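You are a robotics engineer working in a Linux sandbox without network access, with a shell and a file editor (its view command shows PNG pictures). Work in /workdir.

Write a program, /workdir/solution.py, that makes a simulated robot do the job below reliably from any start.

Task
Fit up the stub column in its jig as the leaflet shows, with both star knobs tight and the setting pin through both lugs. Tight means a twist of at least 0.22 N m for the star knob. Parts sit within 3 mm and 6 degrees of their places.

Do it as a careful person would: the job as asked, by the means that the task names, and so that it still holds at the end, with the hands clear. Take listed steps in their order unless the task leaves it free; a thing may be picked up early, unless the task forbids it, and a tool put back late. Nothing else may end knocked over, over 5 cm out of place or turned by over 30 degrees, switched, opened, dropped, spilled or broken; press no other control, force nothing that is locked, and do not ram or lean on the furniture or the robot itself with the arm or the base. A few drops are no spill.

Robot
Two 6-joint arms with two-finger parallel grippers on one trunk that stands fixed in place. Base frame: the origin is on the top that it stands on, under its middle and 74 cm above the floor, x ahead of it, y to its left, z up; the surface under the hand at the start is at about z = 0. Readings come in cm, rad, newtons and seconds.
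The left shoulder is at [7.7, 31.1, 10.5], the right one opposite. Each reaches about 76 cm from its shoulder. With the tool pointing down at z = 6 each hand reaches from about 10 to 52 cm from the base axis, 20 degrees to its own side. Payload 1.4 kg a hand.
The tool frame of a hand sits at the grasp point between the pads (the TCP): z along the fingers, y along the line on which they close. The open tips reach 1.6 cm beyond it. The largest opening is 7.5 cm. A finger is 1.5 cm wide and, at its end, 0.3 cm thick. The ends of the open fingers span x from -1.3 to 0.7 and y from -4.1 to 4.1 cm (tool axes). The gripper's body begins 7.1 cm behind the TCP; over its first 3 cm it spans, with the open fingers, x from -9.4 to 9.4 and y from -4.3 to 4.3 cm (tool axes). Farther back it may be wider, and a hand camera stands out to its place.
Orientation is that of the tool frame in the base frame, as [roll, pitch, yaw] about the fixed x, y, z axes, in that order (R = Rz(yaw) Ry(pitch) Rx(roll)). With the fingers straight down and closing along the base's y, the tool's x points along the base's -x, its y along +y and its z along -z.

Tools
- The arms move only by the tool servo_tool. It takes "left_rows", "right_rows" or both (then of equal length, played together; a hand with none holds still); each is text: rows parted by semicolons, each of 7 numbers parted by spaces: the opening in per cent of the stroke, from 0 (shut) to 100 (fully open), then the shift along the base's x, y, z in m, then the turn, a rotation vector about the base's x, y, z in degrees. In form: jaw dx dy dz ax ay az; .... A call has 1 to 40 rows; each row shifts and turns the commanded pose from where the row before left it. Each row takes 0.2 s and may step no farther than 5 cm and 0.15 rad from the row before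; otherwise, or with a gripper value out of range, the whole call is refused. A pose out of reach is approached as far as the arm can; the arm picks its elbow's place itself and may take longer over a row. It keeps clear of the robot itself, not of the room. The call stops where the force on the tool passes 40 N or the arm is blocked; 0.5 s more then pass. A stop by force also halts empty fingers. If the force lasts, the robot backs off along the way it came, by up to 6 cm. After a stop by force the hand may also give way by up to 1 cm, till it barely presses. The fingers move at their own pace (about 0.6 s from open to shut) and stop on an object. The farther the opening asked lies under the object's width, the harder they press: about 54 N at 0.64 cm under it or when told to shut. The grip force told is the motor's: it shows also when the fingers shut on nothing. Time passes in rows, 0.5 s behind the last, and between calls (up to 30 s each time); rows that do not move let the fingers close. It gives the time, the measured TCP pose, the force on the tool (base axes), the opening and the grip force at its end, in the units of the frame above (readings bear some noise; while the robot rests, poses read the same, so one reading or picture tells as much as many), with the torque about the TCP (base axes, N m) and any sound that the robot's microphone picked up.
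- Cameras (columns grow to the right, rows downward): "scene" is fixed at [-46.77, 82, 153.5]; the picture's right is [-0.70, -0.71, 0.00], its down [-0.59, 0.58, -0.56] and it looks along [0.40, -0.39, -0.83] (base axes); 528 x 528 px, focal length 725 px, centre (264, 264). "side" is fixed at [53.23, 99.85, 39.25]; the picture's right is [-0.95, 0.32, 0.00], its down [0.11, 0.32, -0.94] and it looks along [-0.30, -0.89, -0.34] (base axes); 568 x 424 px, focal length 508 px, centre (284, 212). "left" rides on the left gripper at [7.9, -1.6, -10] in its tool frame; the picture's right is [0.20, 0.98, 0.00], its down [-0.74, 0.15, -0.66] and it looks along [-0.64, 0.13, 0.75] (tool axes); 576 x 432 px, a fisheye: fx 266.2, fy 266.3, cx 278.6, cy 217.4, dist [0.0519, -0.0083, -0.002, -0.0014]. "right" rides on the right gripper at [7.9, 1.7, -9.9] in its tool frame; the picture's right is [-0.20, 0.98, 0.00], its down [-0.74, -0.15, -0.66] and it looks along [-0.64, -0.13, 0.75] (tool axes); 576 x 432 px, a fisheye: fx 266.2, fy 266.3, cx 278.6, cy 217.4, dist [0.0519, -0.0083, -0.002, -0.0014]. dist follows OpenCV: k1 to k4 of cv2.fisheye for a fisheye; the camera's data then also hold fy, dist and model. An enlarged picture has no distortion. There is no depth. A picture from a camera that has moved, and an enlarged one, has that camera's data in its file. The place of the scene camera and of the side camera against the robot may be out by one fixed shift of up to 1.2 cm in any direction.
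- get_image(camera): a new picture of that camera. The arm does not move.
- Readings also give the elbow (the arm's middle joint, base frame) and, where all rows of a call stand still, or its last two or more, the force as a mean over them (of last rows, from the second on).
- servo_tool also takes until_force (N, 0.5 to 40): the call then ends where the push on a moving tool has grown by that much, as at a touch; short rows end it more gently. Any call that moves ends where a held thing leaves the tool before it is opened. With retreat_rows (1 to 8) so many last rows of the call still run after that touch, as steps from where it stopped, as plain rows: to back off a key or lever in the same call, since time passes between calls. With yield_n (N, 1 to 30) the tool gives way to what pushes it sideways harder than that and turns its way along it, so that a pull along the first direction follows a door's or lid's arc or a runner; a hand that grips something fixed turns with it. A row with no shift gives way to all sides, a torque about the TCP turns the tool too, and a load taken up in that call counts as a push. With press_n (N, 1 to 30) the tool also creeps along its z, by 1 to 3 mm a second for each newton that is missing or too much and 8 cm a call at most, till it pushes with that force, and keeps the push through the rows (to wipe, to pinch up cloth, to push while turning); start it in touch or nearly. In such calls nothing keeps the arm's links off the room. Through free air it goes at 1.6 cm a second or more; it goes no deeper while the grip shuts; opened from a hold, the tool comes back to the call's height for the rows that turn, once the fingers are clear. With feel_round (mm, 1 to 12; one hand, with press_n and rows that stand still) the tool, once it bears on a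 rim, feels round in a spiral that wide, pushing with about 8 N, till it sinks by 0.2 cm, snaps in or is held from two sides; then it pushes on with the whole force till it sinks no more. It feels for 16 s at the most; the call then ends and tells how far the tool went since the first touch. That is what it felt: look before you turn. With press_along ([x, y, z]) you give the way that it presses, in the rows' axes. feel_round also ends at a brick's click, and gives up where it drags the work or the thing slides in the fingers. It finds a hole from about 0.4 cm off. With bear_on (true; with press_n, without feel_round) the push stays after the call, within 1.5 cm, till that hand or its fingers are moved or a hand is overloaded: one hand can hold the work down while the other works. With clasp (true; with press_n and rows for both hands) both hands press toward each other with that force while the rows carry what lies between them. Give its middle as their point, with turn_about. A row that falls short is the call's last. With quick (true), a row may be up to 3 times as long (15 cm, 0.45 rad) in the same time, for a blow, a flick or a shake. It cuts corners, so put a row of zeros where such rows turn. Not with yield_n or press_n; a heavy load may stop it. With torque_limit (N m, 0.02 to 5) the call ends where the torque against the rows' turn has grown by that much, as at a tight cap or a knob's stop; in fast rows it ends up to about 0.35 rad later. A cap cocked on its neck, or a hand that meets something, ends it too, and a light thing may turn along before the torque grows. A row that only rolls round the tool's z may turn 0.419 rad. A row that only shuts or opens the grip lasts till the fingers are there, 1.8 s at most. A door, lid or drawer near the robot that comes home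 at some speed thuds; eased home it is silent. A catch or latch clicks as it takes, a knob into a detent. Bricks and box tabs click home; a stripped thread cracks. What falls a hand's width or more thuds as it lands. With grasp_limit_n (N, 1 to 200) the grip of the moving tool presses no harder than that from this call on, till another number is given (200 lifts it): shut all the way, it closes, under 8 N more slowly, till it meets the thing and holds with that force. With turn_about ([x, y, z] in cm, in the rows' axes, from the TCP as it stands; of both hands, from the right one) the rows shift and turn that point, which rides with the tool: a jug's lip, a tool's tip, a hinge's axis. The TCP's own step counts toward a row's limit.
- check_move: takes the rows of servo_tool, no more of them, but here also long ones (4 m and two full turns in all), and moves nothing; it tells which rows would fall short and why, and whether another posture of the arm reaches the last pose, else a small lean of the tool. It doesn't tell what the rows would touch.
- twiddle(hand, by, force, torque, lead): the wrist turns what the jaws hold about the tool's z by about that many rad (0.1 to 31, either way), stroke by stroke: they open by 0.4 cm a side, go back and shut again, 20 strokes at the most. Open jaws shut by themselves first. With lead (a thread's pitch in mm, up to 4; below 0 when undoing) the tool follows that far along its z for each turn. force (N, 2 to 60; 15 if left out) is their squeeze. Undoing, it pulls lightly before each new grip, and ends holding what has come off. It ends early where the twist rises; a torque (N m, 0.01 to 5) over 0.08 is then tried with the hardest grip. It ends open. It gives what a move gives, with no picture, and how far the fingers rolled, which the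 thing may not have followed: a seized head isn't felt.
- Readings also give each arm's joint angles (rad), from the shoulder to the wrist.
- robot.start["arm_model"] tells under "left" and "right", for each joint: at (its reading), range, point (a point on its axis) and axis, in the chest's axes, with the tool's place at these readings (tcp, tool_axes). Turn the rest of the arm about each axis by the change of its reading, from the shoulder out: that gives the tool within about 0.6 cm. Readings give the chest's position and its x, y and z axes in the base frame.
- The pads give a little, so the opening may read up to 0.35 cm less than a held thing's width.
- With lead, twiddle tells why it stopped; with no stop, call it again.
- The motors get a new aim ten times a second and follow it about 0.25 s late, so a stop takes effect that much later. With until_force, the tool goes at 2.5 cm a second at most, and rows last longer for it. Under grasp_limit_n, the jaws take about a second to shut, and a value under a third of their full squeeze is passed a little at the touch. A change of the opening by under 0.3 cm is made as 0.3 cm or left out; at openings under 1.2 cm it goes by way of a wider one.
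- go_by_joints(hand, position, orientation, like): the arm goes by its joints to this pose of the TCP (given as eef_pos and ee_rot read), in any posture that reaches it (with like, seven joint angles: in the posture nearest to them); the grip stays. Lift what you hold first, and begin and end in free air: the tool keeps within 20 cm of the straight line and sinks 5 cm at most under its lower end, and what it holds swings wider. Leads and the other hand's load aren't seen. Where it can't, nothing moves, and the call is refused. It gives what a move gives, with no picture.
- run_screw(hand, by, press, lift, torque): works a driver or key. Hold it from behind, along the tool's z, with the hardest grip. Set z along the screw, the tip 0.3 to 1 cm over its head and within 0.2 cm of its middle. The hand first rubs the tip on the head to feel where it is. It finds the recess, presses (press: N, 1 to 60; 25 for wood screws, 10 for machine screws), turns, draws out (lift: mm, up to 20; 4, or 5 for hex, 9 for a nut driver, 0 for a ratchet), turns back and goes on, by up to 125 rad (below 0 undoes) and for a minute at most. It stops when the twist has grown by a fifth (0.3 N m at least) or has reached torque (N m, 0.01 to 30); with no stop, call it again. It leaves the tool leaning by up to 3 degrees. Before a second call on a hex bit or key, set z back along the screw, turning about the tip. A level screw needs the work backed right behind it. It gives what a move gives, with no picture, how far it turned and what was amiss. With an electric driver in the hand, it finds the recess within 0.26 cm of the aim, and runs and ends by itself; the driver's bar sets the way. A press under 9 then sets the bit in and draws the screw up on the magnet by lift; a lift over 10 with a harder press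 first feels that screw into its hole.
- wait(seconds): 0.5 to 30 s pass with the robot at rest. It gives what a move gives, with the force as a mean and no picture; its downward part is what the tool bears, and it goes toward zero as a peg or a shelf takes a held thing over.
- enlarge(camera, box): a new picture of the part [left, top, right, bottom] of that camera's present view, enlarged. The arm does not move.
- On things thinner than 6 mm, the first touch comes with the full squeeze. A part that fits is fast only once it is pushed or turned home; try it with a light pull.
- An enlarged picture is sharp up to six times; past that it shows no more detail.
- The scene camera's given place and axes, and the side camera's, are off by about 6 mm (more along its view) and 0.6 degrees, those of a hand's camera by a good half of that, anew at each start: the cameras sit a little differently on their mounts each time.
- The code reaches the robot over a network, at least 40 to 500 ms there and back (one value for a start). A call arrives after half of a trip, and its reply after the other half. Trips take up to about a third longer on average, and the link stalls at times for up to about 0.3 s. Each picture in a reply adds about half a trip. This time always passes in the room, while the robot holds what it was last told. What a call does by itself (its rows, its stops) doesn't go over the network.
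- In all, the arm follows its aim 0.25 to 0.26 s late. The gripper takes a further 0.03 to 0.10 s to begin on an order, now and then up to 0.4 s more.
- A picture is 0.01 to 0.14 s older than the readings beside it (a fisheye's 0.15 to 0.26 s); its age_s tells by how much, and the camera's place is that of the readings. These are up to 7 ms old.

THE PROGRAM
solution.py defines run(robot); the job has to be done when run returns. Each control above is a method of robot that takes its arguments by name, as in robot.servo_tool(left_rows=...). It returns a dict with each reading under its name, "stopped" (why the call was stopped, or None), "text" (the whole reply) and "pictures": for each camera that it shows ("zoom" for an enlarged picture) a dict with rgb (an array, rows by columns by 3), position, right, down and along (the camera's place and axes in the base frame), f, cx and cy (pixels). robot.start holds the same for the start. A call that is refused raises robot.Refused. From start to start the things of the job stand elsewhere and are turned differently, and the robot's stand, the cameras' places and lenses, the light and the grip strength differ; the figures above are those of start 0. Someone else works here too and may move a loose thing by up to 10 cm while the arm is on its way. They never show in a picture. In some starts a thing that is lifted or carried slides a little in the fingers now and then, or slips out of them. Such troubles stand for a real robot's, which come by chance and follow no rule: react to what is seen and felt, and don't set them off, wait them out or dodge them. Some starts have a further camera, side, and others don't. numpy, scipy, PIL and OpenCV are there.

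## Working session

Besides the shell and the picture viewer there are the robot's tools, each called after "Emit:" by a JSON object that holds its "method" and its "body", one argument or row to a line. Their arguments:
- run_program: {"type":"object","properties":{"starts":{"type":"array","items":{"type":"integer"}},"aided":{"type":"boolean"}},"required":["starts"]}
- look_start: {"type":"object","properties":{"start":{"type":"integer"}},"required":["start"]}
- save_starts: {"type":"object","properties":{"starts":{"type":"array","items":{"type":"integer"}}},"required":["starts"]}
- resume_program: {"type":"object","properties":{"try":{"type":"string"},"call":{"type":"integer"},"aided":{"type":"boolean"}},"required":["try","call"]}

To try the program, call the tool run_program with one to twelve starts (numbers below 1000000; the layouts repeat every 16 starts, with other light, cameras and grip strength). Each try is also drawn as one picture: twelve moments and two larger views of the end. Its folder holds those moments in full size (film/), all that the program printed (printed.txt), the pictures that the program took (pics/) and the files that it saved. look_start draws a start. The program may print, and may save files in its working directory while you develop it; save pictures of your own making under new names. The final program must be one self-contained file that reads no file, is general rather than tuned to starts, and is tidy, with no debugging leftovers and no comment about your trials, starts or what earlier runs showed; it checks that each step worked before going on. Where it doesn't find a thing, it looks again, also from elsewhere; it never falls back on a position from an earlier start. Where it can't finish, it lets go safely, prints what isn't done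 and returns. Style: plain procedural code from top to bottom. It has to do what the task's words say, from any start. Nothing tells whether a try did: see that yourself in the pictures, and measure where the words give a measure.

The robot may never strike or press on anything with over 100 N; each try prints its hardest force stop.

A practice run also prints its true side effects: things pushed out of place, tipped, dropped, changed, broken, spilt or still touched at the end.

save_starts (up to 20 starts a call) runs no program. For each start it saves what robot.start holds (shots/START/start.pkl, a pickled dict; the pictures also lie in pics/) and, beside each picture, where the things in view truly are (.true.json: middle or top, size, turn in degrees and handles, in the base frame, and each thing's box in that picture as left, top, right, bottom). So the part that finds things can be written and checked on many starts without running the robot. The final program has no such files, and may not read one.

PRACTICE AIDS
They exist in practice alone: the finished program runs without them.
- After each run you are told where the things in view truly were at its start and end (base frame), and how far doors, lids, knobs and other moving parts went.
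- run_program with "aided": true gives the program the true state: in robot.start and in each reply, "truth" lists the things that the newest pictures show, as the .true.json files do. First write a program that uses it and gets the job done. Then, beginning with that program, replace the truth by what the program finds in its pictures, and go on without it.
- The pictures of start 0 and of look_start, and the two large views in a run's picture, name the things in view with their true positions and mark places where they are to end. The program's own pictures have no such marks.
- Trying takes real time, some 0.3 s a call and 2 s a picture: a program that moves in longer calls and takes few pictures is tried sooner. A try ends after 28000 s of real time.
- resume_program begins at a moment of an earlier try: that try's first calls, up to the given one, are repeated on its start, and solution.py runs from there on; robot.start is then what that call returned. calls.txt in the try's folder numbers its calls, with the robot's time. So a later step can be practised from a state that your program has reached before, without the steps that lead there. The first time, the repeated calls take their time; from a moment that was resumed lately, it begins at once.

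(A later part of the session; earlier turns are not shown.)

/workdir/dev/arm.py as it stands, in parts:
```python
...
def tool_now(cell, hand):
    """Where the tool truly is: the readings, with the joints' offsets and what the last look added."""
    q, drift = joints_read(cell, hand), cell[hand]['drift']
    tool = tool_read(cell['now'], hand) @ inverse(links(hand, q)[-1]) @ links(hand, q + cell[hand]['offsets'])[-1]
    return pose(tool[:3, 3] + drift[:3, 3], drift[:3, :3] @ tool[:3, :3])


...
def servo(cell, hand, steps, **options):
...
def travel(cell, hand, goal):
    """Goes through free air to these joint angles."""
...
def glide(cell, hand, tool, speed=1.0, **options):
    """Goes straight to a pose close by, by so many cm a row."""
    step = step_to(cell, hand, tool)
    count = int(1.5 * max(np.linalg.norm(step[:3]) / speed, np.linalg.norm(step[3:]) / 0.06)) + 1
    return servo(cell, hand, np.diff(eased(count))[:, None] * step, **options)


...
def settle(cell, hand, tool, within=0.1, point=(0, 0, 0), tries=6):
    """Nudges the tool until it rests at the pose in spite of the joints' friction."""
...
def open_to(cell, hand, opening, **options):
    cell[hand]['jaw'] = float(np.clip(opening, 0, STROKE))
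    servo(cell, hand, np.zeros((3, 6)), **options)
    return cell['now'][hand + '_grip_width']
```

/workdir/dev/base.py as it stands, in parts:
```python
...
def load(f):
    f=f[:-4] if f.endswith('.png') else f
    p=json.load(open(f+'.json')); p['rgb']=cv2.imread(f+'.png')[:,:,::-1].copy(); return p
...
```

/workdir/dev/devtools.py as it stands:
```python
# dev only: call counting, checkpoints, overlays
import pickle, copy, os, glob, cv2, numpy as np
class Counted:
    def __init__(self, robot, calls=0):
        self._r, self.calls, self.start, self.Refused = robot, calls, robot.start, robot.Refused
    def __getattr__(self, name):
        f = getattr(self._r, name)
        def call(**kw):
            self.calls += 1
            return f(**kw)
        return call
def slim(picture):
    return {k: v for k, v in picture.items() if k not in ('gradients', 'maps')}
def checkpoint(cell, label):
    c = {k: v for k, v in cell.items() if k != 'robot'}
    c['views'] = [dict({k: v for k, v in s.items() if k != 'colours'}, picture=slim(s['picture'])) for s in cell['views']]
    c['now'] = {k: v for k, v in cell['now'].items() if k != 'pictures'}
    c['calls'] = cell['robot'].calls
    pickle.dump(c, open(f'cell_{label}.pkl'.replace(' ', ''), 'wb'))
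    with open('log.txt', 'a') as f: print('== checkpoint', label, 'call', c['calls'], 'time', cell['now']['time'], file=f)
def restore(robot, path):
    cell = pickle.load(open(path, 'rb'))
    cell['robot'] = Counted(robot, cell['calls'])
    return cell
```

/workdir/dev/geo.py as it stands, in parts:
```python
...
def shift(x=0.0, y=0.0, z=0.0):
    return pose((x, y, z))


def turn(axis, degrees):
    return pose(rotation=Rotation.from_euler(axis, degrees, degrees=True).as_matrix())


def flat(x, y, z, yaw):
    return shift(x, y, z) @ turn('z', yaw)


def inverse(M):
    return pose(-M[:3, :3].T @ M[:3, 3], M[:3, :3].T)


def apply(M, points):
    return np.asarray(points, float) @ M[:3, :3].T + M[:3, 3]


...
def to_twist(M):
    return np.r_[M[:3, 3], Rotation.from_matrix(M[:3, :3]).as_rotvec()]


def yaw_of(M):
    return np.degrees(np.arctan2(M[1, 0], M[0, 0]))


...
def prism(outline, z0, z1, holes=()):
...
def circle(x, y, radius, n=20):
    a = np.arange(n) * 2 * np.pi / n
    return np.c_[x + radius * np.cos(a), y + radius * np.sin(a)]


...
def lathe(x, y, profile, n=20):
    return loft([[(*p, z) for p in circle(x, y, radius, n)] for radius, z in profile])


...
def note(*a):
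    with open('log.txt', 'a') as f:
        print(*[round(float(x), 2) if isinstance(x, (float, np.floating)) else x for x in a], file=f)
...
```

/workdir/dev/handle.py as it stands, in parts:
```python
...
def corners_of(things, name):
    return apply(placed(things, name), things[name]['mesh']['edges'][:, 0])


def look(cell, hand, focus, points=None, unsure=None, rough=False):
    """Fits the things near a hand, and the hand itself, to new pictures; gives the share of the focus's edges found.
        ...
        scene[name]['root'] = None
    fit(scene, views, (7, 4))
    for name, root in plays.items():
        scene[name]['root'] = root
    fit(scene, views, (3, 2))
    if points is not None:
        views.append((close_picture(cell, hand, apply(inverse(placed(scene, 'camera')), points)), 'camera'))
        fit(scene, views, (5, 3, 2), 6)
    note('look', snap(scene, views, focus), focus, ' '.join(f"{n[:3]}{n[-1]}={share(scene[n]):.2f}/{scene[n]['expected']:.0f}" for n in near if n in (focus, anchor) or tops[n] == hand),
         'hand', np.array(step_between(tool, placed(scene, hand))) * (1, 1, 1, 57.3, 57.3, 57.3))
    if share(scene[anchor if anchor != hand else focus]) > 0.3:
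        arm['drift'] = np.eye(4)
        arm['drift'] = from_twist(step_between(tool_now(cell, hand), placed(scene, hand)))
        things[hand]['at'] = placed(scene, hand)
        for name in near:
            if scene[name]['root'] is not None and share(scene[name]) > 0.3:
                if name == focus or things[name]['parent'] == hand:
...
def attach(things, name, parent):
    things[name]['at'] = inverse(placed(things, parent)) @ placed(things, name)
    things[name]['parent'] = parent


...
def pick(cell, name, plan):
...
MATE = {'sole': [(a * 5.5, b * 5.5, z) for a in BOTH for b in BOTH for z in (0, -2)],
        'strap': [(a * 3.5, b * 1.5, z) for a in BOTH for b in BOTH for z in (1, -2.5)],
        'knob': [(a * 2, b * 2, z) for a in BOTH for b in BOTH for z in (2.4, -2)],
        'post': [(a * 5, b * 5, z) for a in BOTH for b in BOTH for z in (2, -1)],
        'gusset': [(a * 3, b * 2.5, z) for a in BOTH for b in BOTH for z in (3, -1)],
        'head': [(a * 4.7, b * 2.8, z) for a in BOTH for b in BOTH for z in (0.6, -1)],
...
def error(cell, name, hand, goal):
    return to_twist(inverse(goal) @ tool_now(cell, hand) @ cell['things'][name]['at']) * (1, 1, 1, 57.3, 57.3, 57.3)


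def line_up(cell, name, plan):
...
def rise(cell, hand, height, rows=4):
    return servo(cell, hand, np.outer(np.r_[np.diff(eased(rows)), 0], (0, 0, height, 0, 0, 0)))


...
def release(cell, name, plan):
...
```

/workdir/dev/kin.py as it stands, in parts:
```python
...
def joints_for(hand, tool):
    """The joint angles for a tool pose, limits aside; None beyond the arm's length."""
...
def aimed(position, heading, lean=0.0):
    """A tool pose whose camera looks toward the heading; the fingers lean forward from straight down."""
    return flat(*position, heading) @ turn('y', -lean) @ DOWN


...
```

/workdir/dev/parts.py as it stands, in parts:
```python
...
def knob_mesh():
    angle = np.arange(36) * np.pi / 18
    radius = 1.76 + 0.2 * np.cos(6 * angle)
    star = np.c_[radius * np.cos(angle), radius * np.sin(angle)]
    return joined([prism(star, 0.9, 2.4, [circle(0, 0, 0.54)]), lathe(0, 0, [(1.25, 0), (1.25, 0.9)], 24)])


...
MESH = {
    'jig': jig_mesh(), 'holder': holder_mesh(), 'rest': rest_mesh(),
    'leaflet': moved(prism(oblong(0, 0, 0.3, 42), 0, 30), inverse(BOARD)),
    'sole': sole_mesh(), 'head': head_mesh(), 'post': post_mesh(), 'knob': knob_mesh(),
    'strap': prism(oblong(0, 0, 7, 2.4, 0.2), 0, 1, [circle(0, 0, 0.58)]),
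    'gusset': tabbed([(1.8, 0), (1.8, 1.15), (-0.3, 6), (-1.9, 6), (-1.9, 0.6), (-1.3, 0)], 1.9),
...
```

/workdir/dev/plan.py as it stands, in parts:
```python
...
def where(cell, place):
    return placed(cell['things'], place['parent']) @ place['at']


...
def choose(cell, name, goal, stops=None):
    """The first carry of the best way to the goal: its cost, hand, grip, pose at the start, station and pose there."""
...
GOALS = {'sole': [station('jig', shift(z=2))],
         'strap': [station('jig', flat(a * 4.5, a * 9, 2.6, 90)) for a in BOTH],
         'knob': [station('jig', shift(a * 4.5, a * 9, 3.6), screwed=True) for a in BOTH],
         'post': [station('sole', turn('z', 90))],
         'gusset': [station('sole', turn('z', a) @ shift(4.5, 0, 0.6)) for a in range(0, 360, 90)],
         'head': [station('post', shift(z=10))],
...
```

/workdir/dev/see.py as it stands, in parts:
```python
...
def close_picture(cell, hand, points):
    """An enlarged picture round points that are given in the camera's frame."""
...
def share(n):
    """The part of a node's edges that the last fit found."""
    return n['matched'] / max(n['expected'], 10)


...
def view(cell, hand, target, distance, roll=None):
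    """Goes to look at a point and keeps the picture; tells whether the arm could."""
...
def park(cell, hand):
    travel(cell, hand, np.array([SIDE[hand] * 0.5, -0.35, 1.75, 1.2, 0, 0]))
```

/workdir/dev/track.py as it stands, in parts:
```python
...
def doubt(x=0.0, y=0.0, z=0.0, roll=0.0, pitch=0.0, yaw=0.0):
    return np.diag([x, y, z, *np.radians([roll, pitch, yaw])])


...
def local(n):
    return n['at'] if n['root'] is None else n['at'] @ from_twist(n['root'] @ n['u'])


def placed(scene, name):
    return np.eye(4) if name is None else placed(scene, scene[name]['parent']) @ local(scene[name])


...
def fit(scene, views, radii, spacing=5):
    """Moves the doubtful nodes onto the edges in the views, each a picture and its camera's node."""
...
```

Emit:
{"method": "resume_program", "body": {
  "try": "runs/016_start8",
  "call": 294
}}

```text
start 8: the program ran to its end; ended at 680 s after 36 calls; force stops 0; side effects: col knob0 is still touched; picture: runs/017_start8/film.png
truly, at the start (base frame, cm): sole plate middle [33.1, 40.3, 2.3], turned -93.0 degrees; slotted head plate middle [46.1, 39.6, 2.3], turned -93.0 degrees; square post middle [13.9, 47.8, 5.3], turned -38.0 degrees; stiffener gusset middle [25.3, -6.2, 4.7], turned 165.0 degrees; stiffener gusset middle [24.0, -11.0, 4.7], turned 165.0 degrees; stiffener gusset middle [22.7, -15.8, 4.7], turned 165.0 degrees; stiffener gusset middle [21.4, -20.7, 4.7], turned 165.0 degrees; fork lug middle [33.4, -8.3, 3.9], turned 165.0 degrees; fork lug middle [32.1, -13.2, 3.9], turned 165.0 degrees; setting pin middle [30.1, -20.9, 3.4], turned -105.0 degrees; clamp strap middle [22.8, 62.2, 0.5], turned -65.0 degrees; clamp strap middle [44.5, 55.7, 0.5], turned 30.0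 degrees; star knob middle [47.3, 5.1, 1.2], turned -92.0 degrees; star knob middle [55.1, -23.4, 1.2], turned -156.0 degrees; plate rest middle [38.4, 40.0, 1.0], turned -93.0 degrees; gusset holder middle [27.4, -14.5, 1.6], turned -105.0 degrees
truly, at the end (base frame, cm): sole plate middle [32.0, 15.0, 2.3], turned -180.0 degrees; slotted head plate middle [46.1, 39.6, 2.3], turned -93.0 degrees; square post middle [13.9, 47.8, 5.3], turned -38.0 degrees; stiffener gusset middle [25.3, -6.2, 4.7], turned 165.0 degrees; stiffener gusset middle [24.0, -11.0, 4.7], turned 165.0 degrees; stiffener gusset middle [22.7, -15.8, 4.7], turned 165.0 degrees; fork lug middle [33.4, -8.3, 3.9], turned 165.0 degrees; fork lug middle [32.1, -13.2, 3.9], turned 165.0 degrees; setting pin middle [30.1, -20.9, 3.4], turned -105.0 degrees; clamp strap middle [36.4, 24.1, 3.1], turned 90.0 degrees; clamp strap middle [27.5, 6.0, 3.1], turned -90.0 degrees; star knob middle [27.5, 6.0, 4.8], turned 84.0 degrees; star knob middle [55.1, -23.4, 1.2], turned -156.0 degrees; gusset holder middle [27.4, -14.5, 1.6], turned -105.0 degrees; stub column leaflet middle [62.6, 6.3, 13.3], turned -86.0 degrees; plate rest middle [38.4, 40.0, 1.0], turned -93.0 degrees
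time: 666.7
left_eef_pos: [27.19, 5.39, 6.02]
left_ee_rot: [-3.138, 0.03, 1.641]
left_wrist_force: [-0.5, 1.6, 0.3]
left_moment: [-0.08, 0.16, -0.11]
left_grip_width: 3.28
left_gripper_force: 50.3
left_joint angles: [0.923, 0.342, 0.0, 1.676, 1.1, 1.552, -0.578]
left_elbow: [12.5, 21.31, 35.4]
right_eef_pos: [29.77, -41.49, 23.45]
right_ee_rot: [3.056, 0.626, 2.562]
right_wrist_force: [0.0, -0.1, -0.2]
right_moment: [-0.01, 0.0, -0.02]
right_grip_width: 7.49
right_gripper_force: 0.1
right_joint angles: [-0.482, -0.36, 0.0, 1.754, 1.117, 1.543, 0.08]
right_elbow: [-0.51, -26.61, 35.21]
left joints allow a turn about the tool's z of: [1.396, -2.793]
chest position: [-0.01, -0.01, 10.51]
chest axes: [[1.0, 0.0, 0.0], [0.0, 1.0, 0.0], [0.0, 0.0, 1.0]]
stopped in row 25 (left hand): the torque grew by the amount asked; the commanded pose is now the measured one
```

```bash
/workdir/dev/L | grep -v moved
```

```text
/workdir/runs/017_start8
look 1 knob 1 jigg=0.80/406 kno1=0.84/98 hand [ 0.01 -0.01  0.02 -0.05  0.15 -0.06]
KNOB [-4.62 -9.15  4.1  -0.09  0.65 32.4 ]
shut [26.03  5.25  6.22] -148.86 [-1.1, 0.7, 0.6] [-0.01, 0.02, 0.0] 3.28 None
== checkpoint shut0 call 300 time 589.3
stroke [25.86  5.24  6.11] 31.88 [-3.6, -0.9, -0.4] [-0.61, -0.58, 0.09] 3.28 None
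look 2 knob 1 jigg=0.77/395 kno1=0.83/95 hand [ 0.02  0.04 -0.02 -0.22 -0.15  0.09]
KNOB [-4.61 -9.17  4.02 -0.5   0.27 33.15]
shut [26.07  5.33  6.17] -148.08 [1.0, -0.1, 0.1] [0.03, 0.14, -0.02] 3.28 None
== checkpoint shut1 call 307 time 613.2
stroke [25.83  5.27  6.06] 32.14 [-0.2, -2.8, 0.1] [0.08, 0.1, 0.07] 3.28 None
look 3 knob 1 jigg=0.77/400 kno1=0.84/98 hand [-0.02 -0.01  0.03  0.05  0.04 -0.03]
KNOB [-4.61 -9.17  3.95 -0.41  0.41 33.77]
shut [26.02  5.25  6.11] -147.54 [1.8, -0.6, 0.9] [0.03, 0.09, -0.03] 3.28 None
== checkpoint shut2 call 314 time 637.0
stroke [25.92  5.29  6.02] 32.79 [-3.0, -1.0, -0.2] [-0.18, -0.53, 0.04] 3.28 None
look 4 knob 1 jigg=0.79/444 kno1=0.81/98 hand [ 0.01 -0.02 -0.01 -0.02  0.03 -0.02]
KNOB [-4.61 -9.18  3.88 -0.53  0.41 34.01]
shut [26.03  5.28  6.05] -147.27 [1.1, 0.0, 0.5] [0.02, 0.1, -0.02] 3.28 None
== checkpoint shut3 call 321 time 660.6
stroke [25.9   5.08  6.  ] 91.08 [-0.5, 1.6, 0.3] [-0.08, 0.16, -0.11] 3.28 stopped in row 25 (left hand): the torque grew by the amount asked; the commanded pose is now the measured one
still [25.91  5.08  6.01] 91.08 [-0.5, 0.9, -0.3] [-0.03, -0.03, -0.09] 3.28 None
still [25.91  5.08  6.01] 91.08 [0.1, 0.3, 0.0] [-0.03, -0.05, -0.11] 3.28 None
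still [25.91  5.08  6.01] 91.08 [-0.1, 1.1, 0.7] [-0.05, -0.08, -0.07] 3.28 None
== checkpoint stopped call 325 time 670.6
more [25.87  5.    6.03] 90.57 [1.5, -3.1, 1.5] [0.42, 0.08, 0.3] 3.28 None
more [25.82  4.98  6.03] 88.56 [0.7, -2.0, 1.5] [0.08, 0.27, 0.35] 3.28 None
more [25.82  4.99  6.  ] 86.27 [0.1, -3.2, 1.3] [0.06, -0.25, 0.39] 3.28 None
more [25.83  4.99  6.  ] 83.64 [-0.8, -2.6, 1.4] [0.24, -0.08, 0.48] 3.28 None
more [25.78  5.02  6.  ] 81.58 [-1.6, 2.0, 0.2] [-0.03, 0.03, 0.51] 3.28 None
== checkpoint tight call 330 time 680.1
```

```bash
cd /workdir
python - <<'EOF'
import cv2,numpy as np
a=[cv2.imread('runs/016_start8/snaps/003.jpg')[:,576:],cv2.imread('runs/015_start8/snaps/002.jpg')[:,576:],cv2.imread('runs/015_start8/snaps/008.jpg')[:,576:]]
cv2.imwrite('/tmp/a.png',np.hstack(a))
EOF
sed -n 1,87p dev/meas.py | grep -n "^def " 
```

```text
5:def samples(mesh,eye,step):
15:def pts(mesh,idx,t):
17:def match(p,uv,nr,R,blur=0.8):
29:def fitall(build,par,free,views,radii=(12,8,5,3,3),step=0.25,group=None):
54:def draw(p,mesh,M,col=(0,255,0),im=None,step=0.12):
60:def sheet(ims,out,cols=3):
65:def pnp(p,P,uv,M0):
68:def coarse(p,mesh,M,R=60,step=2,rots=(-4,-2,0,2,4),scales=(0.94,0.97,1,1.03,1.06)):
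```

View /tmp/a.png

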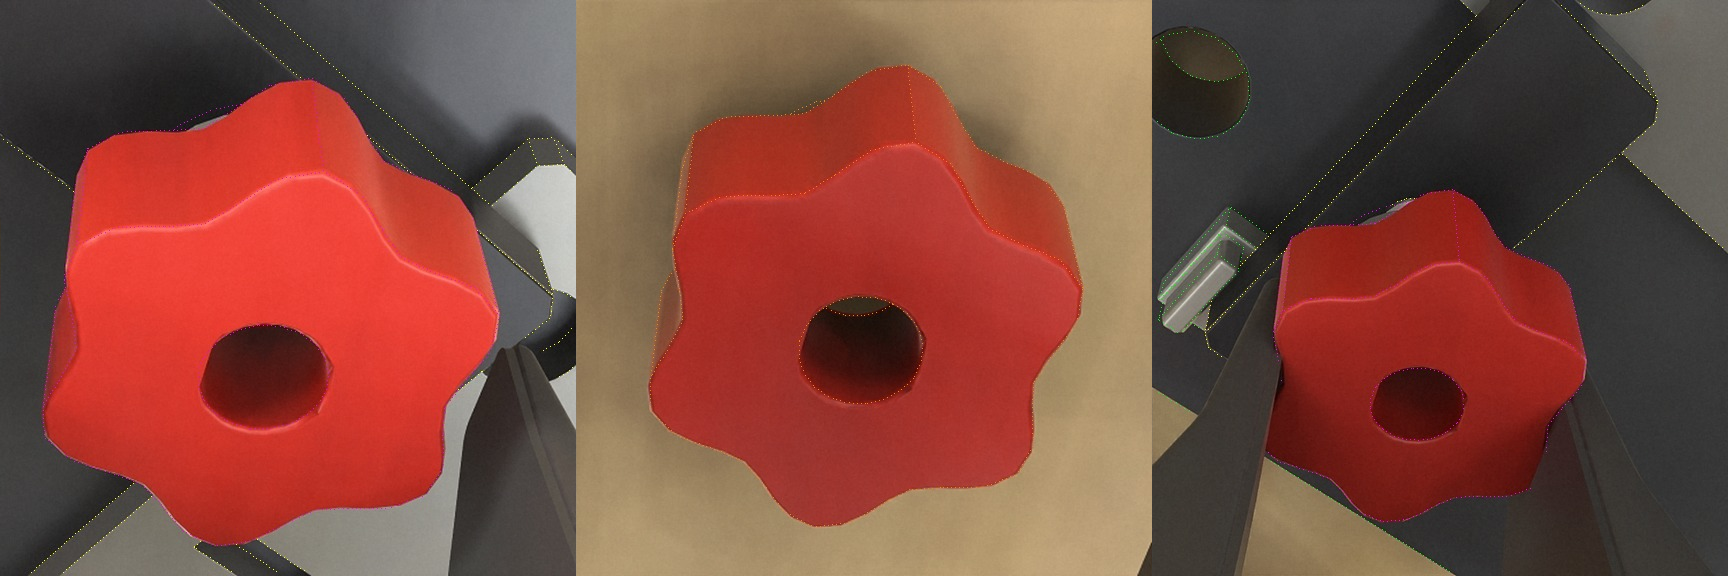

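```bash
cd /workdir; python - <<'EOF'
s=open('dev/parts.py').read()
s=s.replace("1.76 + 0.2 *","1.8 + 0.2 *").replace("prism(star, 0.9, 2.4, [circle(0, 0, 0.54)]), lathe(0, 0, [(1.25, 0), (1.25, 0.9)], 24)","prism(star, 0.87, 2.4, [circle(0, 0, 0.55)]), lathe(0, 0, [(1.15, 0), (1.15, 0.87)], 24)")
open('dev/parts.py','w').write(s)
s=open('dev/handle.py').read()
s=s.replace("""    note('look', snap""","""    if focus == 'post' and anchor == 'post':
        other = {name: dict(n) for name, n in scene.items()}
        other['post'].update(at=local(scene['post']) @ turn('z', 90), u=np.zeros(6))
        fit(other, views, (3, 2), 6)
        note('post tabs', share(scene['post']), share(other['post']))
        scene = max(scene, other, key=lambda s: share(s['post']))
    note('look', snap""")
open('dev/handle.py','w').write(s)
s=open('dev/devtools.py').read()
s=s.replace("    return cell\n","    from parts import MESH\n    for n, t in cell['things'].items():\n        if t['mesh'] is not None: t['mesh'] = MESH[n.split()[0]]\n    return cell\n")
open('dev/devtools.py','w').write(s)
EOF
cat > solution.py <<'EOF'
import sys; sys.path.insert(0,'/workdir/dev')
from handle import *
from devtools import *
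def run(robot):
    cell=restore(robot,'/workdir/runs/017_start8/cell_tight.pkl')
    T=cell['things']; hand='left'; name='knob 1'
    attach(T,name,'jig'); open_to(cell,hand,7.5)
    glide(cell,hand,shift(z=4)@tool_now(cell,hand))
    T[name]['at']=flat(-4.5,-9,3.6,yaw_of(T[name]['at']))
    look(cell,hand,name,corners_of(T,name),{name:doubt(0.1,0.1,0.2,2,2,5)}); note('KNOB',to_twist(T[name]['at']))
    name='post'
    view(cell,hand,placed(T,name)[:3,3]+(0,0,9),20)
    look(cell,hand,name,corners_of(T,name),rough=True)
    plan=choose(cell,name,GOALS['post'][0]); hand=plan['hand']
    pick(cell,name,plan)
    G=line_up(cell,name,plan)
    pickle.dump((plan,G),open('plan.pkl','wb'))
    checkpoint(cell,'gate')
    for k in range(6):
        rise(cell,hand,-0.25,1)
        note(k,error(cell,name,hand,G),cell['now'][hand+'_wrist_force'],cell['now'][hand+'_moment'])
    checkpoint(cell,'down')
EOF
```

```text
(no output)
```

Emit:
{"method": "resume_program", "body": {
  "try": "runs/017_start8",
  "call": 330
}}

```text
start 8: the program ran to its end; ended at 750 s after 51 calls; force stops 0; side effects: col post is still touched; picture: runs/018_start8/film.png
truly, at the start (base frame, cm): sole plate middle [33.1, 40.3, 2.3], turned -93.0 degrees; slotted head plate middle [46.1, 39.6, 2.3], turned -93.0 degrees; square post middle [13.9, 47.8, 5.3], turned -38.0 degrees; stiffener gusset middle [25.3, -6.2, 4.7], turned 165.0 degrees; stiffener gusset middle [24.0, -11.0, 4.7], turned 165.0 degrees; stiffener gusset middle [22.7, -15.8, 4.7], turned 165.0 degrees; stiffener gusset middle [21.4, -20.7, 4.7], turned 165.0 degrees; fork lug middle [33.4, -8.3, 3.9], turned 165.0 degrees; fork lug middle [32.1, -13.2, 3.9], turned 165.0 degrees; setting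 pin middle [30.1, -20.9, 3.4], turned -105.0 degrees; clamp strap middle [22.8, 62.2, 0.5], turned -65.0 degrees; clamp strap middle [44.5, 55.7, 0.5], turned 30.0 degrees; star knob middle [47.3, 5.1, 1.2], turned -92.0 degrees; star knob middle [55.1, -23.4, 1.2], turned -156.0 degrees; plate rest middle [38.4, 40.0, 1.0], turned -93.0 degrees; gusset holder middle [27.4, -14.5, 1.6], turned -105.0 degrees
truly, at the end (base frame, cm): sole plate middle [32.0, 15.0, 2.3], turned -180.0 degrees; slotted head plate middle [46.1, 39.6, 2.3], turned -93.0 degrees; square post middle [32.0, 15.0, 7.3], turned -90.0 degrees; stiffener gusset middle [25.3, -6.2, 4.7], turned 165.0 degrees; stiffener gusset middle [24.0, -11.0, 4.7], turned 165.0 degrees; stiffener gusset middle [22.7, -15.8, 4.7], turned 165.0 degrees; fork lug middle [33.4, -8.3, 3.9], turned 165.0 degrees; fork lug middle [32.1, -13.2, 3.9], turned 165.0 degrees; setting pin middle [30.1, -20.9, 3.4], turned -105.0 degrees; clamp strap middle [36.4, 24.1, 3.1], turned 90.0 degrees; clamp strap middle [27.5, 6.0, 3.1], turned -90.0 degrees; star knob middle [27.5, 6.0, 4.8], turned 84.0 degrees; star knob middle [55.1, -23.4, 1.2], turned -156.0 degrees; plate rest middle [38.4, 40.0, 1.0], turned -93.0 degrees; stub column leaflet middle [62.6, 6.3, 13.3], turned -86.0 degrees; gusset holder middle [27.4, -14.5, 1.6], turned -105.0 degrees
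```

```bash
/workdir/dev/L
```

```text
/workdir/runs/018_start8
look 1 knob 1 jigg=0.64/309 kno1=0.66/479 hand [0.4  0.3  0.04 0.53 0.09 0.17]
   moved knob 1 [-0.04 -0.02  0.05 -0.52  0.93  0.92] sd [0.01 0.01 0.01 0.13 0.11 0.08]
KNOB [-4.52 -8.96  3.65  0.01  0.02 -1.68]
post tabs 0.59 0.57
look 2 post post=0.59/771 hand [-0.01  0.01  0.03 -0.29 -0.09 -0.01]
   moved post [ 0.22 -0.11  0.    0.    0.   -0.01] sd [0.29 0.29 0.   0.   0.   0.69]
PICK post left lean 15 cost 1.4
post tabs 0.67 0.59
look 3 post post=0.67/237 hand [-0.02 -0.02 -0.18 -0.45 -0.26  0.01]
   moved post [ 0.    0.39  0.    0.    0.   -0.16] sd [0.29 0.29 0.   0.   0.   0.74]
  glide miss [0.41 0.6 ]
  settle miss [0.12 0.29] 2
post tabs 0.67 0.59
look 4 post post=0.67/840 hand [ 0.01  0.01 -0.05 -0.09  0.03 -0.01]
   moved post [-0.02 -0.04  0.    0.    0.    0.23] sd [0.27 0.27 0.   0.   0.   0.68]
  look miss [-0.05 -0.03  0.17  0.   -0.01  0.  ]
  glide miss [0.19 0.28]
  settle miss [0.05 0.16] 1
post tabs 0.65 0.54
look 5 post post=0.65/871 hand [-0.01 -0.01 -0.03  0.08 -0.12  0.01]
   moved post [ 0.02  0.06  0.    0.    0.   -0.09] sd [0.27 0.27 0.   0.   0.   0.68]
  look miss [ 0.05  0.07 -0.01 -0.    0.   -0.  ]
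   shut t 715.3 F [-0.6  0.   0.4] M [-0.08 -0.02 -0.03] w 4.97 50.5 stop None
post tabs 0.66 0.55
look 6 post post=0.66/879 hand [ 0.01  0.   -0.01 -0.21 -0.1  -0.01]
   moved post [-0.   -0.03  0.    0.    0.    0.21] sd [0.27 0.27 0.   0.   0.   0.68]
   lifted t 719.4 F [-0.6 -0.3 -5.1] M [0.03 0.   0.01] w 4.97 50.6 stop None
look 7 post post=0.66/879 hand [0. 0. 0. 0. 0. 0.]
   moved post [ 0.   -0.    0.    0.01 -0.01  0.01] sd [0.   0.01 0.   0.03 0.03 0.05]
look 8 sole jigg=0.80/252 sole=0.80/202 post=0.56/303 hand [-0.37 -0.05 -0.17  0.47 -0.1   0.08]
   moved sole [-0.01  0.01  0.    0.   -0.04  0.14] sd [0.02 0.02 0.01 0.25 0.24 0.15]
   moved post [ 0.03  0.01 -0.02  0.09 -0.19 -0.1 ] sd [0.02 0.02 0.02 0.13 0.11 0.2 ]
  hover error [-0.74 -0.44 -0.4   0.43  1.24 -0.22]
  settled [-0.02 -0.04 -0.19 -0.07  0.   -0.13] 6
look 9 sole jigg=0.70/469 sole=0.81/641 post=0.68/485 hand [ 0.02  0.03 -0.04 -0.1   0.03 -0.14]
   moved sole [-0.03  0.    0.    0.04  0.09  0.1 ] sd [0.01 0.01 0.01 0.08 0.09 0.04]
   moved post [-0.03  0.02  0.06  0.34  0.25  0.12] sd [0.01 0.01 0.01 0.05 0.04 0.14]
  gate error [-0.07  0.02 -0.18  0.33  0.1  -0.25]
  settled [-0.02 -0.01  0.03 -0.07 -0.13 -0.19] 3
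look 10 sole jigg=0.70/464 sole=0.81/623 post=0.68/475 hand [-0.02 -0.11  0.01  0.1  -0.03 -0.08]
   moved sole [ 0.   -0.01  0.    0.06 -0.02 -0.02] sd [0.01 0.01 0.01 0.08 0.1  0.04]
   moved post [ 0.   -0.    0.    0.01 -0.01  0.01] sd [0.01 0.01 0.01 0.05 0.04 0.13]
  gate error [ 0.07 -0.03  0.04 -0.04 -0.1  -0.24]
== checkpoint gate call 375 time 742.5
0 [ 0.09 -0.06  0.75 -0.04  0.01 -0.21] [0.3, -1.5, -3.1] [0.0, 0.01, 0.01]
1 [ 0.12 -0.04  0.55 -0.04 -0.11 -0.36] [0.1, 0.5, -3.4] [0.0, 0.02, -0.04]
2 [ 0.06 -0.    0.18  0.07  0.01 -0.21] [0.3, -1.5, -3.4] [0.0, 0.04, 0.04]
3 [ 0.04 -0.01  0.03  0.07  0.01 -0.33] [0.7, -0.2, -4.0] [0.02, 0.01, 0.04]
4 [ 0.07 -0.02  0.    0.13  0.01 -0.33] [1.2, 0.1, 0.1] [0.07, -0.03, 0.03]
5 [ 0.09 -0.02 -0.01  0.25 -0.09 -0.36] [1.3, -1.4, 2.9] [0.18, -0.02, 0.0]
== checkpoint down call 381 time 749.9
```

```bash
cd /workdir; cat > dev/S <<'EOF'
#!/usr/bin/env python
# S [run] k k k : zoom halves (w prefix = wide) of the newest run's snaps -> /tmp/a.png
import sys,glob,cv2,numpy as np
a=sys.argv[1:]; d=sorted(glob.glob('/workdir/runs/*'))[-1]
if 'start' in a[0]: d='/workdir/runs/'+a.pop(0)
ims=[]
for k in a:
    im=cv2.imread(f"{d}/snaps/{int(k.lstrip('w')):03d}.jpg"); ims.append(im[:,:576] if k[0]=='w' else im[:,-576:])
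while len(ims)>3 and len(ims)%3: ims.append(0*ims[0])
im=np.vstack([np.hstack(ims[i:i+3]) for i in range(0,len(ims),3)])
cv2.imwrite('/tmp/a.png',(255*(im/255.)**0.75).astype(np.uint8))
EOF
chmod +x dev/S; dev/S 2 4 10
```

```text
(no output)
```

View /tmp/a.png

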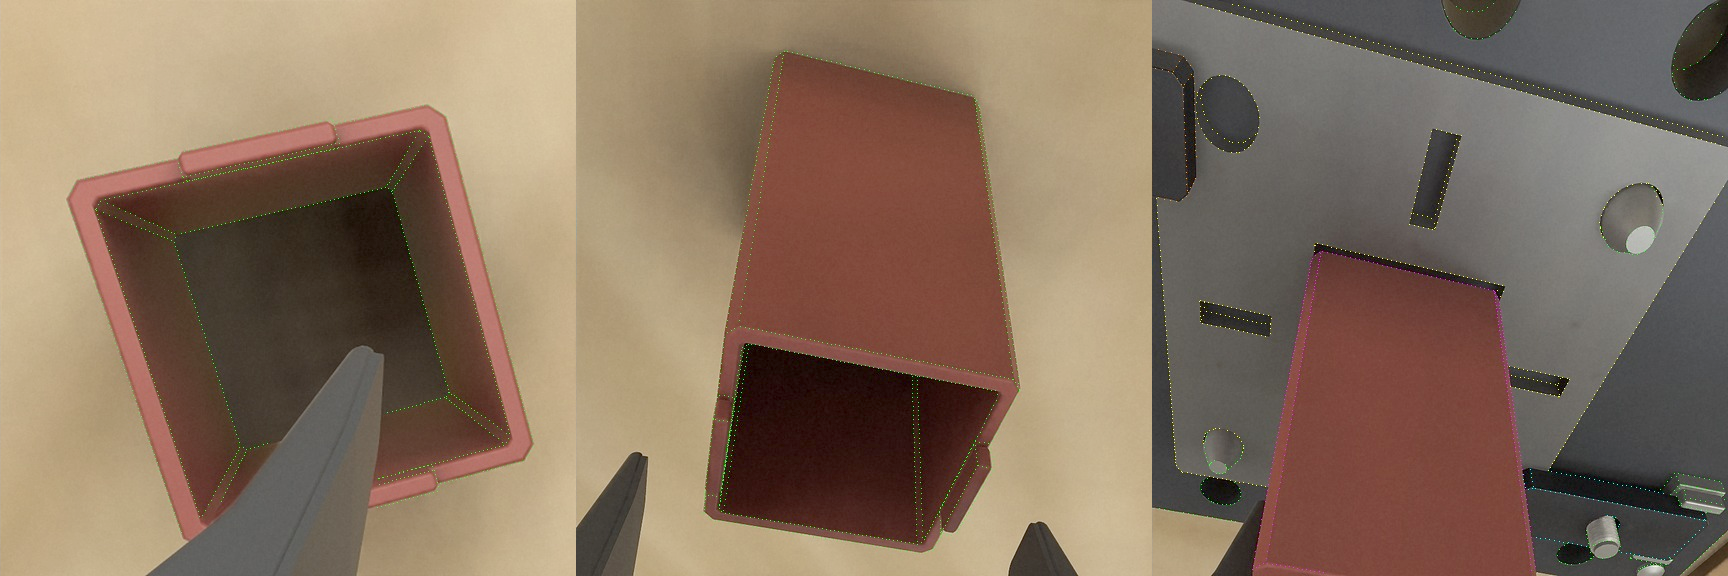

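```bash
cd /workdir
cat > solution.py <<'EOF'
import sys; sys.path.insert(0,'/workdir/dev')
from handle import *
from devtools import *
def run(robot):
    cell=restore(robot,'/workdir/runs/018_start8/cell_down.pkl')
    plan,G=pickle.load(open('/workdir/runs/018_start8/plan.pkl','rb'))
    T=cell['things']
    rise(cell,'left',0.5); release(cell,'post',plan)
    park(cell,'left')
    view(cell,'right',placed(T,'holder')[:3,3]+(0,0,3),25)
    look(cell,'right','holder',rough=True)
    checkpoint(cell,'post')
    names=[f'gusset {k}' for k in (1,2,3,4)]
    for g in GOALS['gusset']:
        note(where(cell,g)[:3,3],[(round(p['cost'],1),p.get('hand'),p.get('grip',{}).get('lean')) for p in (choose(cell,n,g,[]) for n in names)])
    plan,name=min(((choose(cell,n,g,[]),n) for n in names for g in GOALS['gusset']),key=lambda e:e[0]['cost'])
    hand=plan['hand']
    park(cell,'left' if hand=='right' else 'right')
    pick(cell,name,plan)
    G=line_up(cell,name,plan)
    pickle.dump((plan,G,name),open('plan.pkl','wb'))
    checkpoint(cell,'gate')
    for k in range(6):
        rise(cell,hand,-0.25,1)
        note(k,error(cell,name,hand,G),cell['now'][hand+'_wrist_force'],cell['now'][hand+'_moment'])
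    checkpoint(cell,'down')
EOF
```

```text
(no output)
```

Emit:
{"method": "resume_program", "body": {
  "try": "runs/018_start8",
  "call": 381
}}

```text
start 8: the program ran to its end; ended at 821 s after 49 calls; force stops 0; side effects: col gusset0 is still touched; picture: runs/019_start8/film.png
truly, at the start (base frame, cm): sole plate middle [33.1, 40.3, 2.3], turned -93.0 degrees; slotted head plate middle [46.1, 39.6, 2.3], turned -93.0 degrees; square post middle [13.9, 47.8, 5.3], turned -38.0 degrees; stiffener gusset middle [25.3, -6.2, 4.7], turned 165.0 degrees; stiffener gusset middle [24.0, -11.0, 4.7], turned 165.0 degrees; stiffener gusset middle [22.7, -15.8, 4.7], turned 165.0 degrees; stiffener gusset middle [21.4, -20.7, 4.7], turned 165.0 degrees; fork lug middle [33.4, -8.3, 3.9], turned 165.0 degrees; fork lug middle [32.1, -13.2, 3.9], turned 165.0 degrees; setting pin middle [30.1, -20.9, 3.4], turned -105.0 degrees; clamp strap middle [22.8, 62.2, 0.5], turned -65.0 degrees; clamp strap middle [44.5, 55.7, 0.5], turned 30.0 degrees; star knob middle [47.3, 5.1, 1.2], turned -92.0 degrees; star knob middle [55.1, -23.4, 1.2], turned -156.0 degrees; plate rest middle [38.4, 40.0, 1.0], turned -93.0 degrees; gusset holder middle [27.4, -14.5, 1.6], turned -105.0 degrees
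truly, at the end (base frame, cm): sole plate middle [32.0, 15.0, 2.3], turned -180.0 degrees; slotted head plate middle [46.1, 39.6, 2.3], turned -93.0 degrees; square post middle [32.0, 15.0, 7.3], turned -90.0 degrees; stiffener gusset middle [27.6, 15.0, 5.3], turned 180.0 degrees; stiffener gusset middle [24.0, -11.0, 4.7], turned 165.0 degrees; stiffener gusset middle [22.7, -15.8, 4.7], turned 165.0 degrees; fork lug middle [33.4, -8.3, 3.9], turned 165.0 degrees; fork lug middle [32.1, -13.2, 3.9], turned 165.0 degrees; setting pin middle [30.1, -20.9, 3.4], turned -105.0 degrees; clamp strap middle [36.4, 24.1, 3.1], turned 90.0 degrees; clamp strap middle [27.5, 6.0, 3.1], turned -90.0 degrees; star knob middle [27.5, 6.0, 4.8], turned 84.0 degrees; star knob middle [55.1, -23.4, 1.2], turned -156.0 degrees; plate rest middle [38.4, 40.0, 1.0], turned -93.0 degrees; gusset holder middle [27.4, -14.5, 1.6], turned -105.0 degrees; stub column leaflet middle [62.6, 6.3, 13.3], turned -86.0 degrees
```

```bash
/workdir/dev/L
```

```text
/workdir/runs/019_start8
look 1 post jigg=0.84/345 post=0.72/753 hand [ 0.07  0.05  0.03 -0.04 -0.14  0.12]
   moved post [ 0.01 -0.03 -0.07 -0.36 -0.03 -0.35] sd [0.01 0.01 0.01 0.12 0.1  0.06]
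RELEASED post 0.72 [ 0.01 -0.03 -0.07 -0.36 -0.03 -0.35]
look 2 holder holr=0.42/168 hand [-0.04  0.01 -0.07 -0.01 -0.67 -0.01]
   moved holder [0.57 0.02 0.   0.   0.   0.24] sd [0.3 0.3 0.  0.  0.  0.7]
== checkpoint post call 390 time 764.8
[35.37 14.13  2.64] [(inf, None, None), (inf, None, None), (inf, None, None), (inf, None, None)]
[30.98 18.75  2.63] [(np.float64(2.2), 'left', 45), (np.float64(2.2), 'left', 45), (np.float64(2.3), 'left', 45), (np.float64(2.7), 'left', 45)]
[26.37 14.37  2.62] [(np.float64(1.9), 'left', 45), (np.float64(2.0), 'left', 45), (np.float64(2.1), 'left', 45), (np.float64(2.5), 'left', 45)]
[30.75  9.75  2.63] [(np.float64(2.1), 'right', 45), (np.float64(2.0), 'right', 45), (np.float64(2.1), 'right', 45), (np.float64(2.3), 'right', 45)]
PICK gusset 1 left lean 45 cost 1.93
look 3 gusset 1 holr=0.65/99 gus1=0.69/78 hand [ 0.01 -0.02 -0.59  1.08 -0.24  0.02]
   moved gusset 1 [ 0.01 -0.02 -0.    0.    0.04 -0.04] sd [0.03 0.02 0.01 0.21 0.29 0.32]
  glide miss [0.12 0.76]
  settle miss [0.12 0.76] 0
look 4 gusset 1 holr=0.74/200 gus1=0.73/281 hand [-0.02 -0.   -0.05 -0.04  0.04 -0.02]
   moved gusset 1 [-0.02 -0.01  0.   -0.02 -0.14  0.23] sd [0.02 0.01 0.01 0.09 0.25 0.08]
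  look miss [ 0.02 -0.04  0.12 -0.01 -0.    0.  ]
  glide miss [0.45 0.83]
  settle miss [0.05 0.22] 2
look 5 gusset 1 holr=0.82/231 gus1=0.76/315 hand [-0.01  0.    0.03 -0.   -0.22 -0.02]
   moved gusset 1 [ 0.02 -0.    0.01 -0.17  0.23  0.06] sd [0.02 0.01 0.01 0.07 0.23 0.08]
  look miss [-0.02  0.02  0.    0.   -0.    0.  ]
   shut t 787.0 F [-0.7  1.4  0.1] M [-0.07  0.   -0.02] w 0.54 51.3 stop None
look 6 gusset 1 holr=0.83/236 gus1=0.70/192 hand [0.01 0.   0.02 0.1  0.1  0.02]
   moved gusset 1 [-0.01  0.01 -0.   -0.09 -0.02 -0.01] sd [0.02 0.01 0.01 0.08 0.26 0.09]
   lifted t 791.1 F [ 0.7 -0.1 -0.9] M [-0.02  0.03 -0.01] w 0.54 50.9 stop None
look 7 gusset 1 gus1=0.68/212 hand [ 0.01 -0.01 -0.06 -0.08 -0.04 -0.  ]
   moved gusset 1 [-0.15 -0.01  0.03 -0.02  1.61 -0.2 ] sd [0.03 0.   0.01 0.07 0.33 0.08]
look 8 sole jigg=0.72/283 sole=0.76/215 gus1=0.72/57 hand [-0.43 -0.16 -0.29  0.53 -0.08 -0.38]
   moved sole [-0.01 -0.   -0.   -0.08  0.02  0.03] sd [0.02 0.02 0.01 0.15 0.15 0.17]
   moved gusset 1 [ 0.04  0.02 -0.02  0.08 -0.21 -0.13] sd [0.1  0.02 0.04 0.32 1.26 0.39]
  hover error [ 0.64  0.18 -0.45 -0.79 -0.61 -1.26]
  settled [ 0.02 -0.02 -0.03 -0.17 -0.18 -0.26] 6
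look 9 sole jigg=0.65/417 sole=0.77/516 gus1=0.82/205 hand [ 0.03  0.13 -0.01 -0.11  0.17  0.16]
   moved sole [ 0.    0.   -0.02 -0.09  0.26 -0.11] sd [0.01 0.01 0.01 0.05 0.05 0.06]
   moved gusset 1 [ 0.01 -0.    0.04  0.    0.35  0.12] sd [0.04 0.01 0.02 0.08 0.37 0.08]
  gate error [ 0.02 -0.14 -0.   -0.15  0.26  0.13]
  settled [ 0.03  0.03 -0.01  0.03  0.09 -0.02] 3
look 10 sole jigg=0.66/405 sole=0.78/507 gus1=0.81/205 hand [ 0.05  0.06  0.    0.01 -0.03  0.09]
   moved sole [ 0.02  0.01 -0.    0.05 -0.09  0.03] sd [0.01 0.01 0.01 0.05 0.05 0.07]
   moved gusset 1 [ 0.02  0.    0.01 -0.01  0.1   0.01] sd [0.04 0.01 0.02 0.08 0.38 0.08]
  gate error [ 0.02 -0.02  0.02  0.06  0.13  0.05]
== checkpoint gate call 424 time 813.3
0 [-0.09  0.03  0.84  0.26  0.31  0.08] [0.2, 0.6, 0.0] [-0.03, 0.04, -0.01]
1 [-0.01  0.01  0.56  0.26  0.31  0.08] [-0.2, 0.4, -0.1] [0.0, 0.09, 0.02]
2 [-0.13 -0.02  0.43  0.16  0.53  0.04] [0.3, 0.7, 2.0] [0.05, 0.06, -0.05]
3 [-0.14 -0.01  0.11  0.05  0.41  0.04] [-0.6, -0.1, 0.5] [0.02, 0.03, 0.02]
4 [-0.12  0.    0.02  0.08  0.53  0.  ] [-0.4, -0.4, 1.8] [0.04, 0.03, -0.02]
5 [-0.24 -0.03  0.04 -0.05  0.69 -0.17] [-1.8, 0.2, 4.3] [0.03, 0.05, -0.02]
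== checkpoint down call 430 time 820.6
```

```bash
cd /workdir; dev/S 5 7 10
```

```text
(no output)
```

View /tmp/a.png

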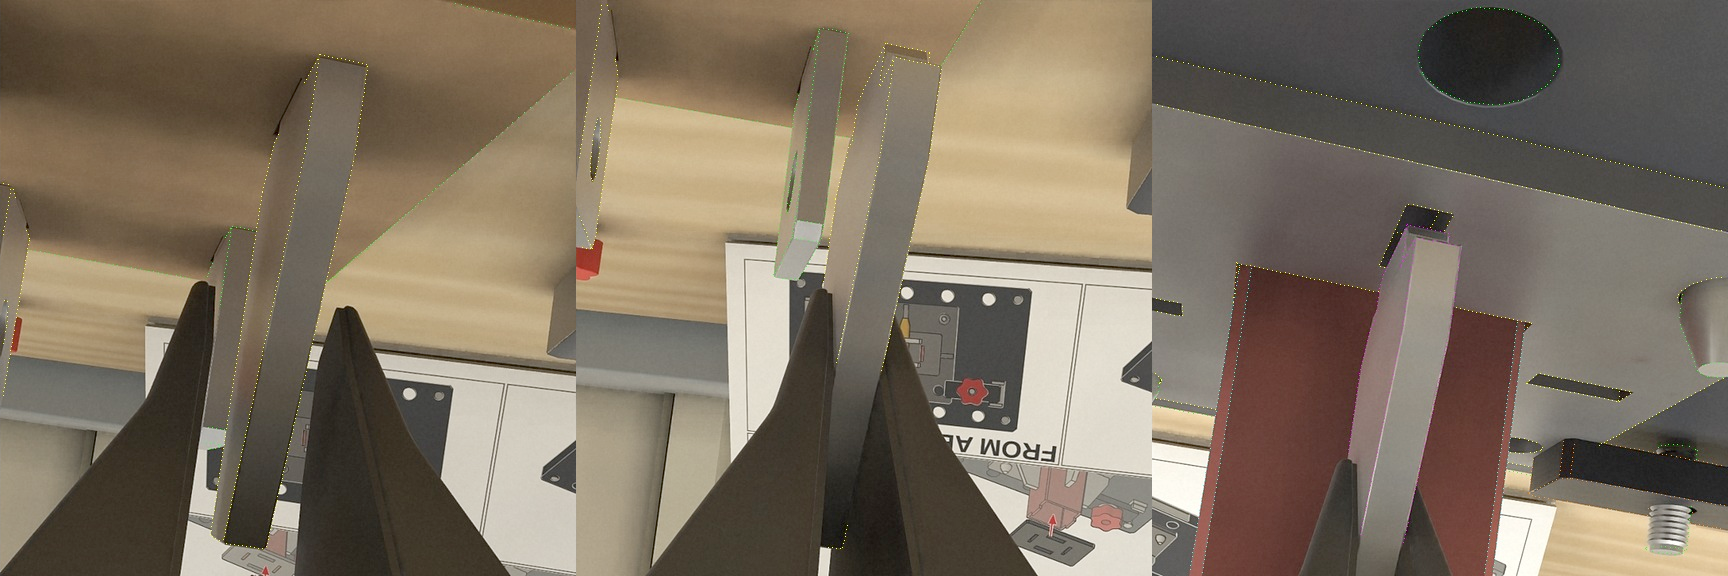

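```bash
cd /workdir; cat > solution.py <<'EOF'
import sys; sys.path.insert(0,'/workdir/dev')
from handle import *
from devtools import *
def run(robot):
    cell=restore(robot,'/workdir/runs/019_start8/cell_gate.pkl')
    plan,G,name=pickle.load(open('/workdir/runs/019_start8/plan.pkl','rb'))
    T=cell['things']; hand='left'
    def st(l): note(l,error(cell,name,hand,G),cell['now'][hand+'_wrist_force'],cell['now']['time'],cell['now']['stopped'])
    def tool(x,y,z,yaw=0): return G@flat(x,y,z,yaw)@inverse(T[name]['at'])
    P=T[name]['at'][:3,3]
    for x,y,yaw,how in ((0,0.15,0,'feel'),(0.15,-0.15,0,'feel'),(0.0,0.1,3,'feel'),(0,0.15,0,'own'),(0.15,-0.15,0,'own'),(0.0,0.1,3,'own')):
        settle(cell,hand,tool(x,y,0.8,yaw),0.05,P); st('gate')
        rise(cell,hand,-1.0,5); st('lowered')
        if error(cell,name,hand,G)[2]>0.3:
            if how=='feel':
                servo(cell,hand,np.zeros((3,6)),press_n=8,feel_round=3,press_along=[0,0,-1]); st('felt'); note(cell['now']['text'].split('chest axes')[1][60:])
            else:
                t=np.linspace(0,1,37); r=0.5*np.sin(np.pi*t**1.5)**0.7; a=t*2*np.pi*4.5
                r[-1]=0
                path=np.c_[r*np.cos(a),r*np.sin(a),0*t,0*t,0*t,0.04*r*np.sin(a*0.6)]
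                servo(cell,hand,np.vstack([np.diff(path,axis=0),np.zeros((2,6))])); st('wiggled')
            look(cell,hand,'sole',apply(G,MATE['gusset'])); st('looked')
        glide(cell,hand,tool(0,0,1.3)); settle(cell,hand,tool(0,0,1.2),0.2,P)
        look(cell,hand,'sole',apply(G,MATE['gusset']))
    glide(cell,hand,tool(1.5,0,3))
    look(cell,hand,'sole',apply(G,MATE['gusset']))
    c=placed(T,name)[:3,3]+(0,0,2.5)
    for k,lean in enumerate((35,50)):
        M=aimed(c+(0,-12,2+k),90,lean); q=joints_for('right',M); note(q)
        travel(cell,'right',q)
        look(cell,'right','jig',rough=True)
        cam=tool_now(cell,'right')@cell['right']['mount']
        pic=close_picture(cell,'right',apply(inverse(cam),corners_of(T,name)))
        pickle.dump((pic,inverse(cam)@placed(T,name)),open(f'side{k}.pkl','wb'))
EOF
```

```text
(no output)
```

Emit:
{"method": "resume_program", "body": {
  "try": "runs/019_start8",
  "call": 424
}}

```text
start 8: the program ran to its end; ended at 976 s after 93 calls; force stops 0; side effects: col gusset0 is still touched; picture: runs/020_start8/film.png
truly, at the start (base frame, cm): sole plate middle [33.1, 40.3, 2.3], turned -93.0 degrees; slotted head plate middle [46.1, 39.6, 2.3], turned -93.0 degrees; square post middle [13.9, 47.8, 5.3], turned -38.0 degrees; stiffener gusset middle [25.3, -6.2, 4.7], turned 165.0 degrees; stiffener gusset middle [24.0, -11.0, 4.7], turned 165.0 degrees; stiffener gusset middle [22.7, -15.8, 4.7], turned 165.0 degrees; stiffener gusset middle [21.4, -20.7, 4.7], turned 165.0 degrees; fork lug middle [33.4, -8.3, 3.9], turned 165.0 degrees; fork lug middle [32.1, -13.2, 3.9], turned 165.0 degrees; setting pin middle [30.1, -20.9, 3.4], turned -105.0 degrees; clamp strap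 middle [22.8, 62.2, 0.5], turned -65.0 degrees; clamp strap middle [44.5, 55.7, 0.5], turned 30.0 degrees; star knob middle [47.3, 5.1, 1.2], turned -92.0 degrees; star knob middle [55.1, -23.4, 1.2], turned -156.0 degrees; plate rest middle [38.4, 40.0, 1.0], turned -93.0 degrees; gusset holder middle [27.4, -14.5, 1.6], turned -105.0 degrees
truly, at the end (base frame, cm): sole plate middle [32.0, 15.0, 2.3], turned -180.0 degrees; slotted head plate middle [46.1, 39.6, 2.3], turned -93.0 degrees; square post middle [32.0, 15.0, 7.3], turned -90.0 degrees; stiffener gusset middle [26.0, 15.0, 8.2], turned -180.0 degrees; stiffener gusset middle [24.0, -11.0, 4.7], turned 165.0 degrees; fork lug middle [33.4, -8.3, 3.9], turned 165.0 degrees; fork lug middle [32.1, -13.2, 3.9], turned 165.0 degrees; setting pin middle [30.1, -20.9, 3.4], turned -105.0 degrees; clamp strap middle [36.4, 24.1, 3.1], turned 90.0 degrees; clamp strap middle [27.5, 6.0, 3.1], turned -90.0 degrees; star knob middle [27.5, 6.0, 4.8], turned 84.0 degrees; star knob middle [55.1, -23.4, 1.2], turned -156.0 degrees; gusset holder middle [27.4, -14.5, 1.6], turned -105.0 degrees; plate rest middle [38.4, 40.0, 1.0], turned -93.0 degrees; stub column leaflet middle [62.6, 6.3, 13.3], turned -86.0 degrees
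```

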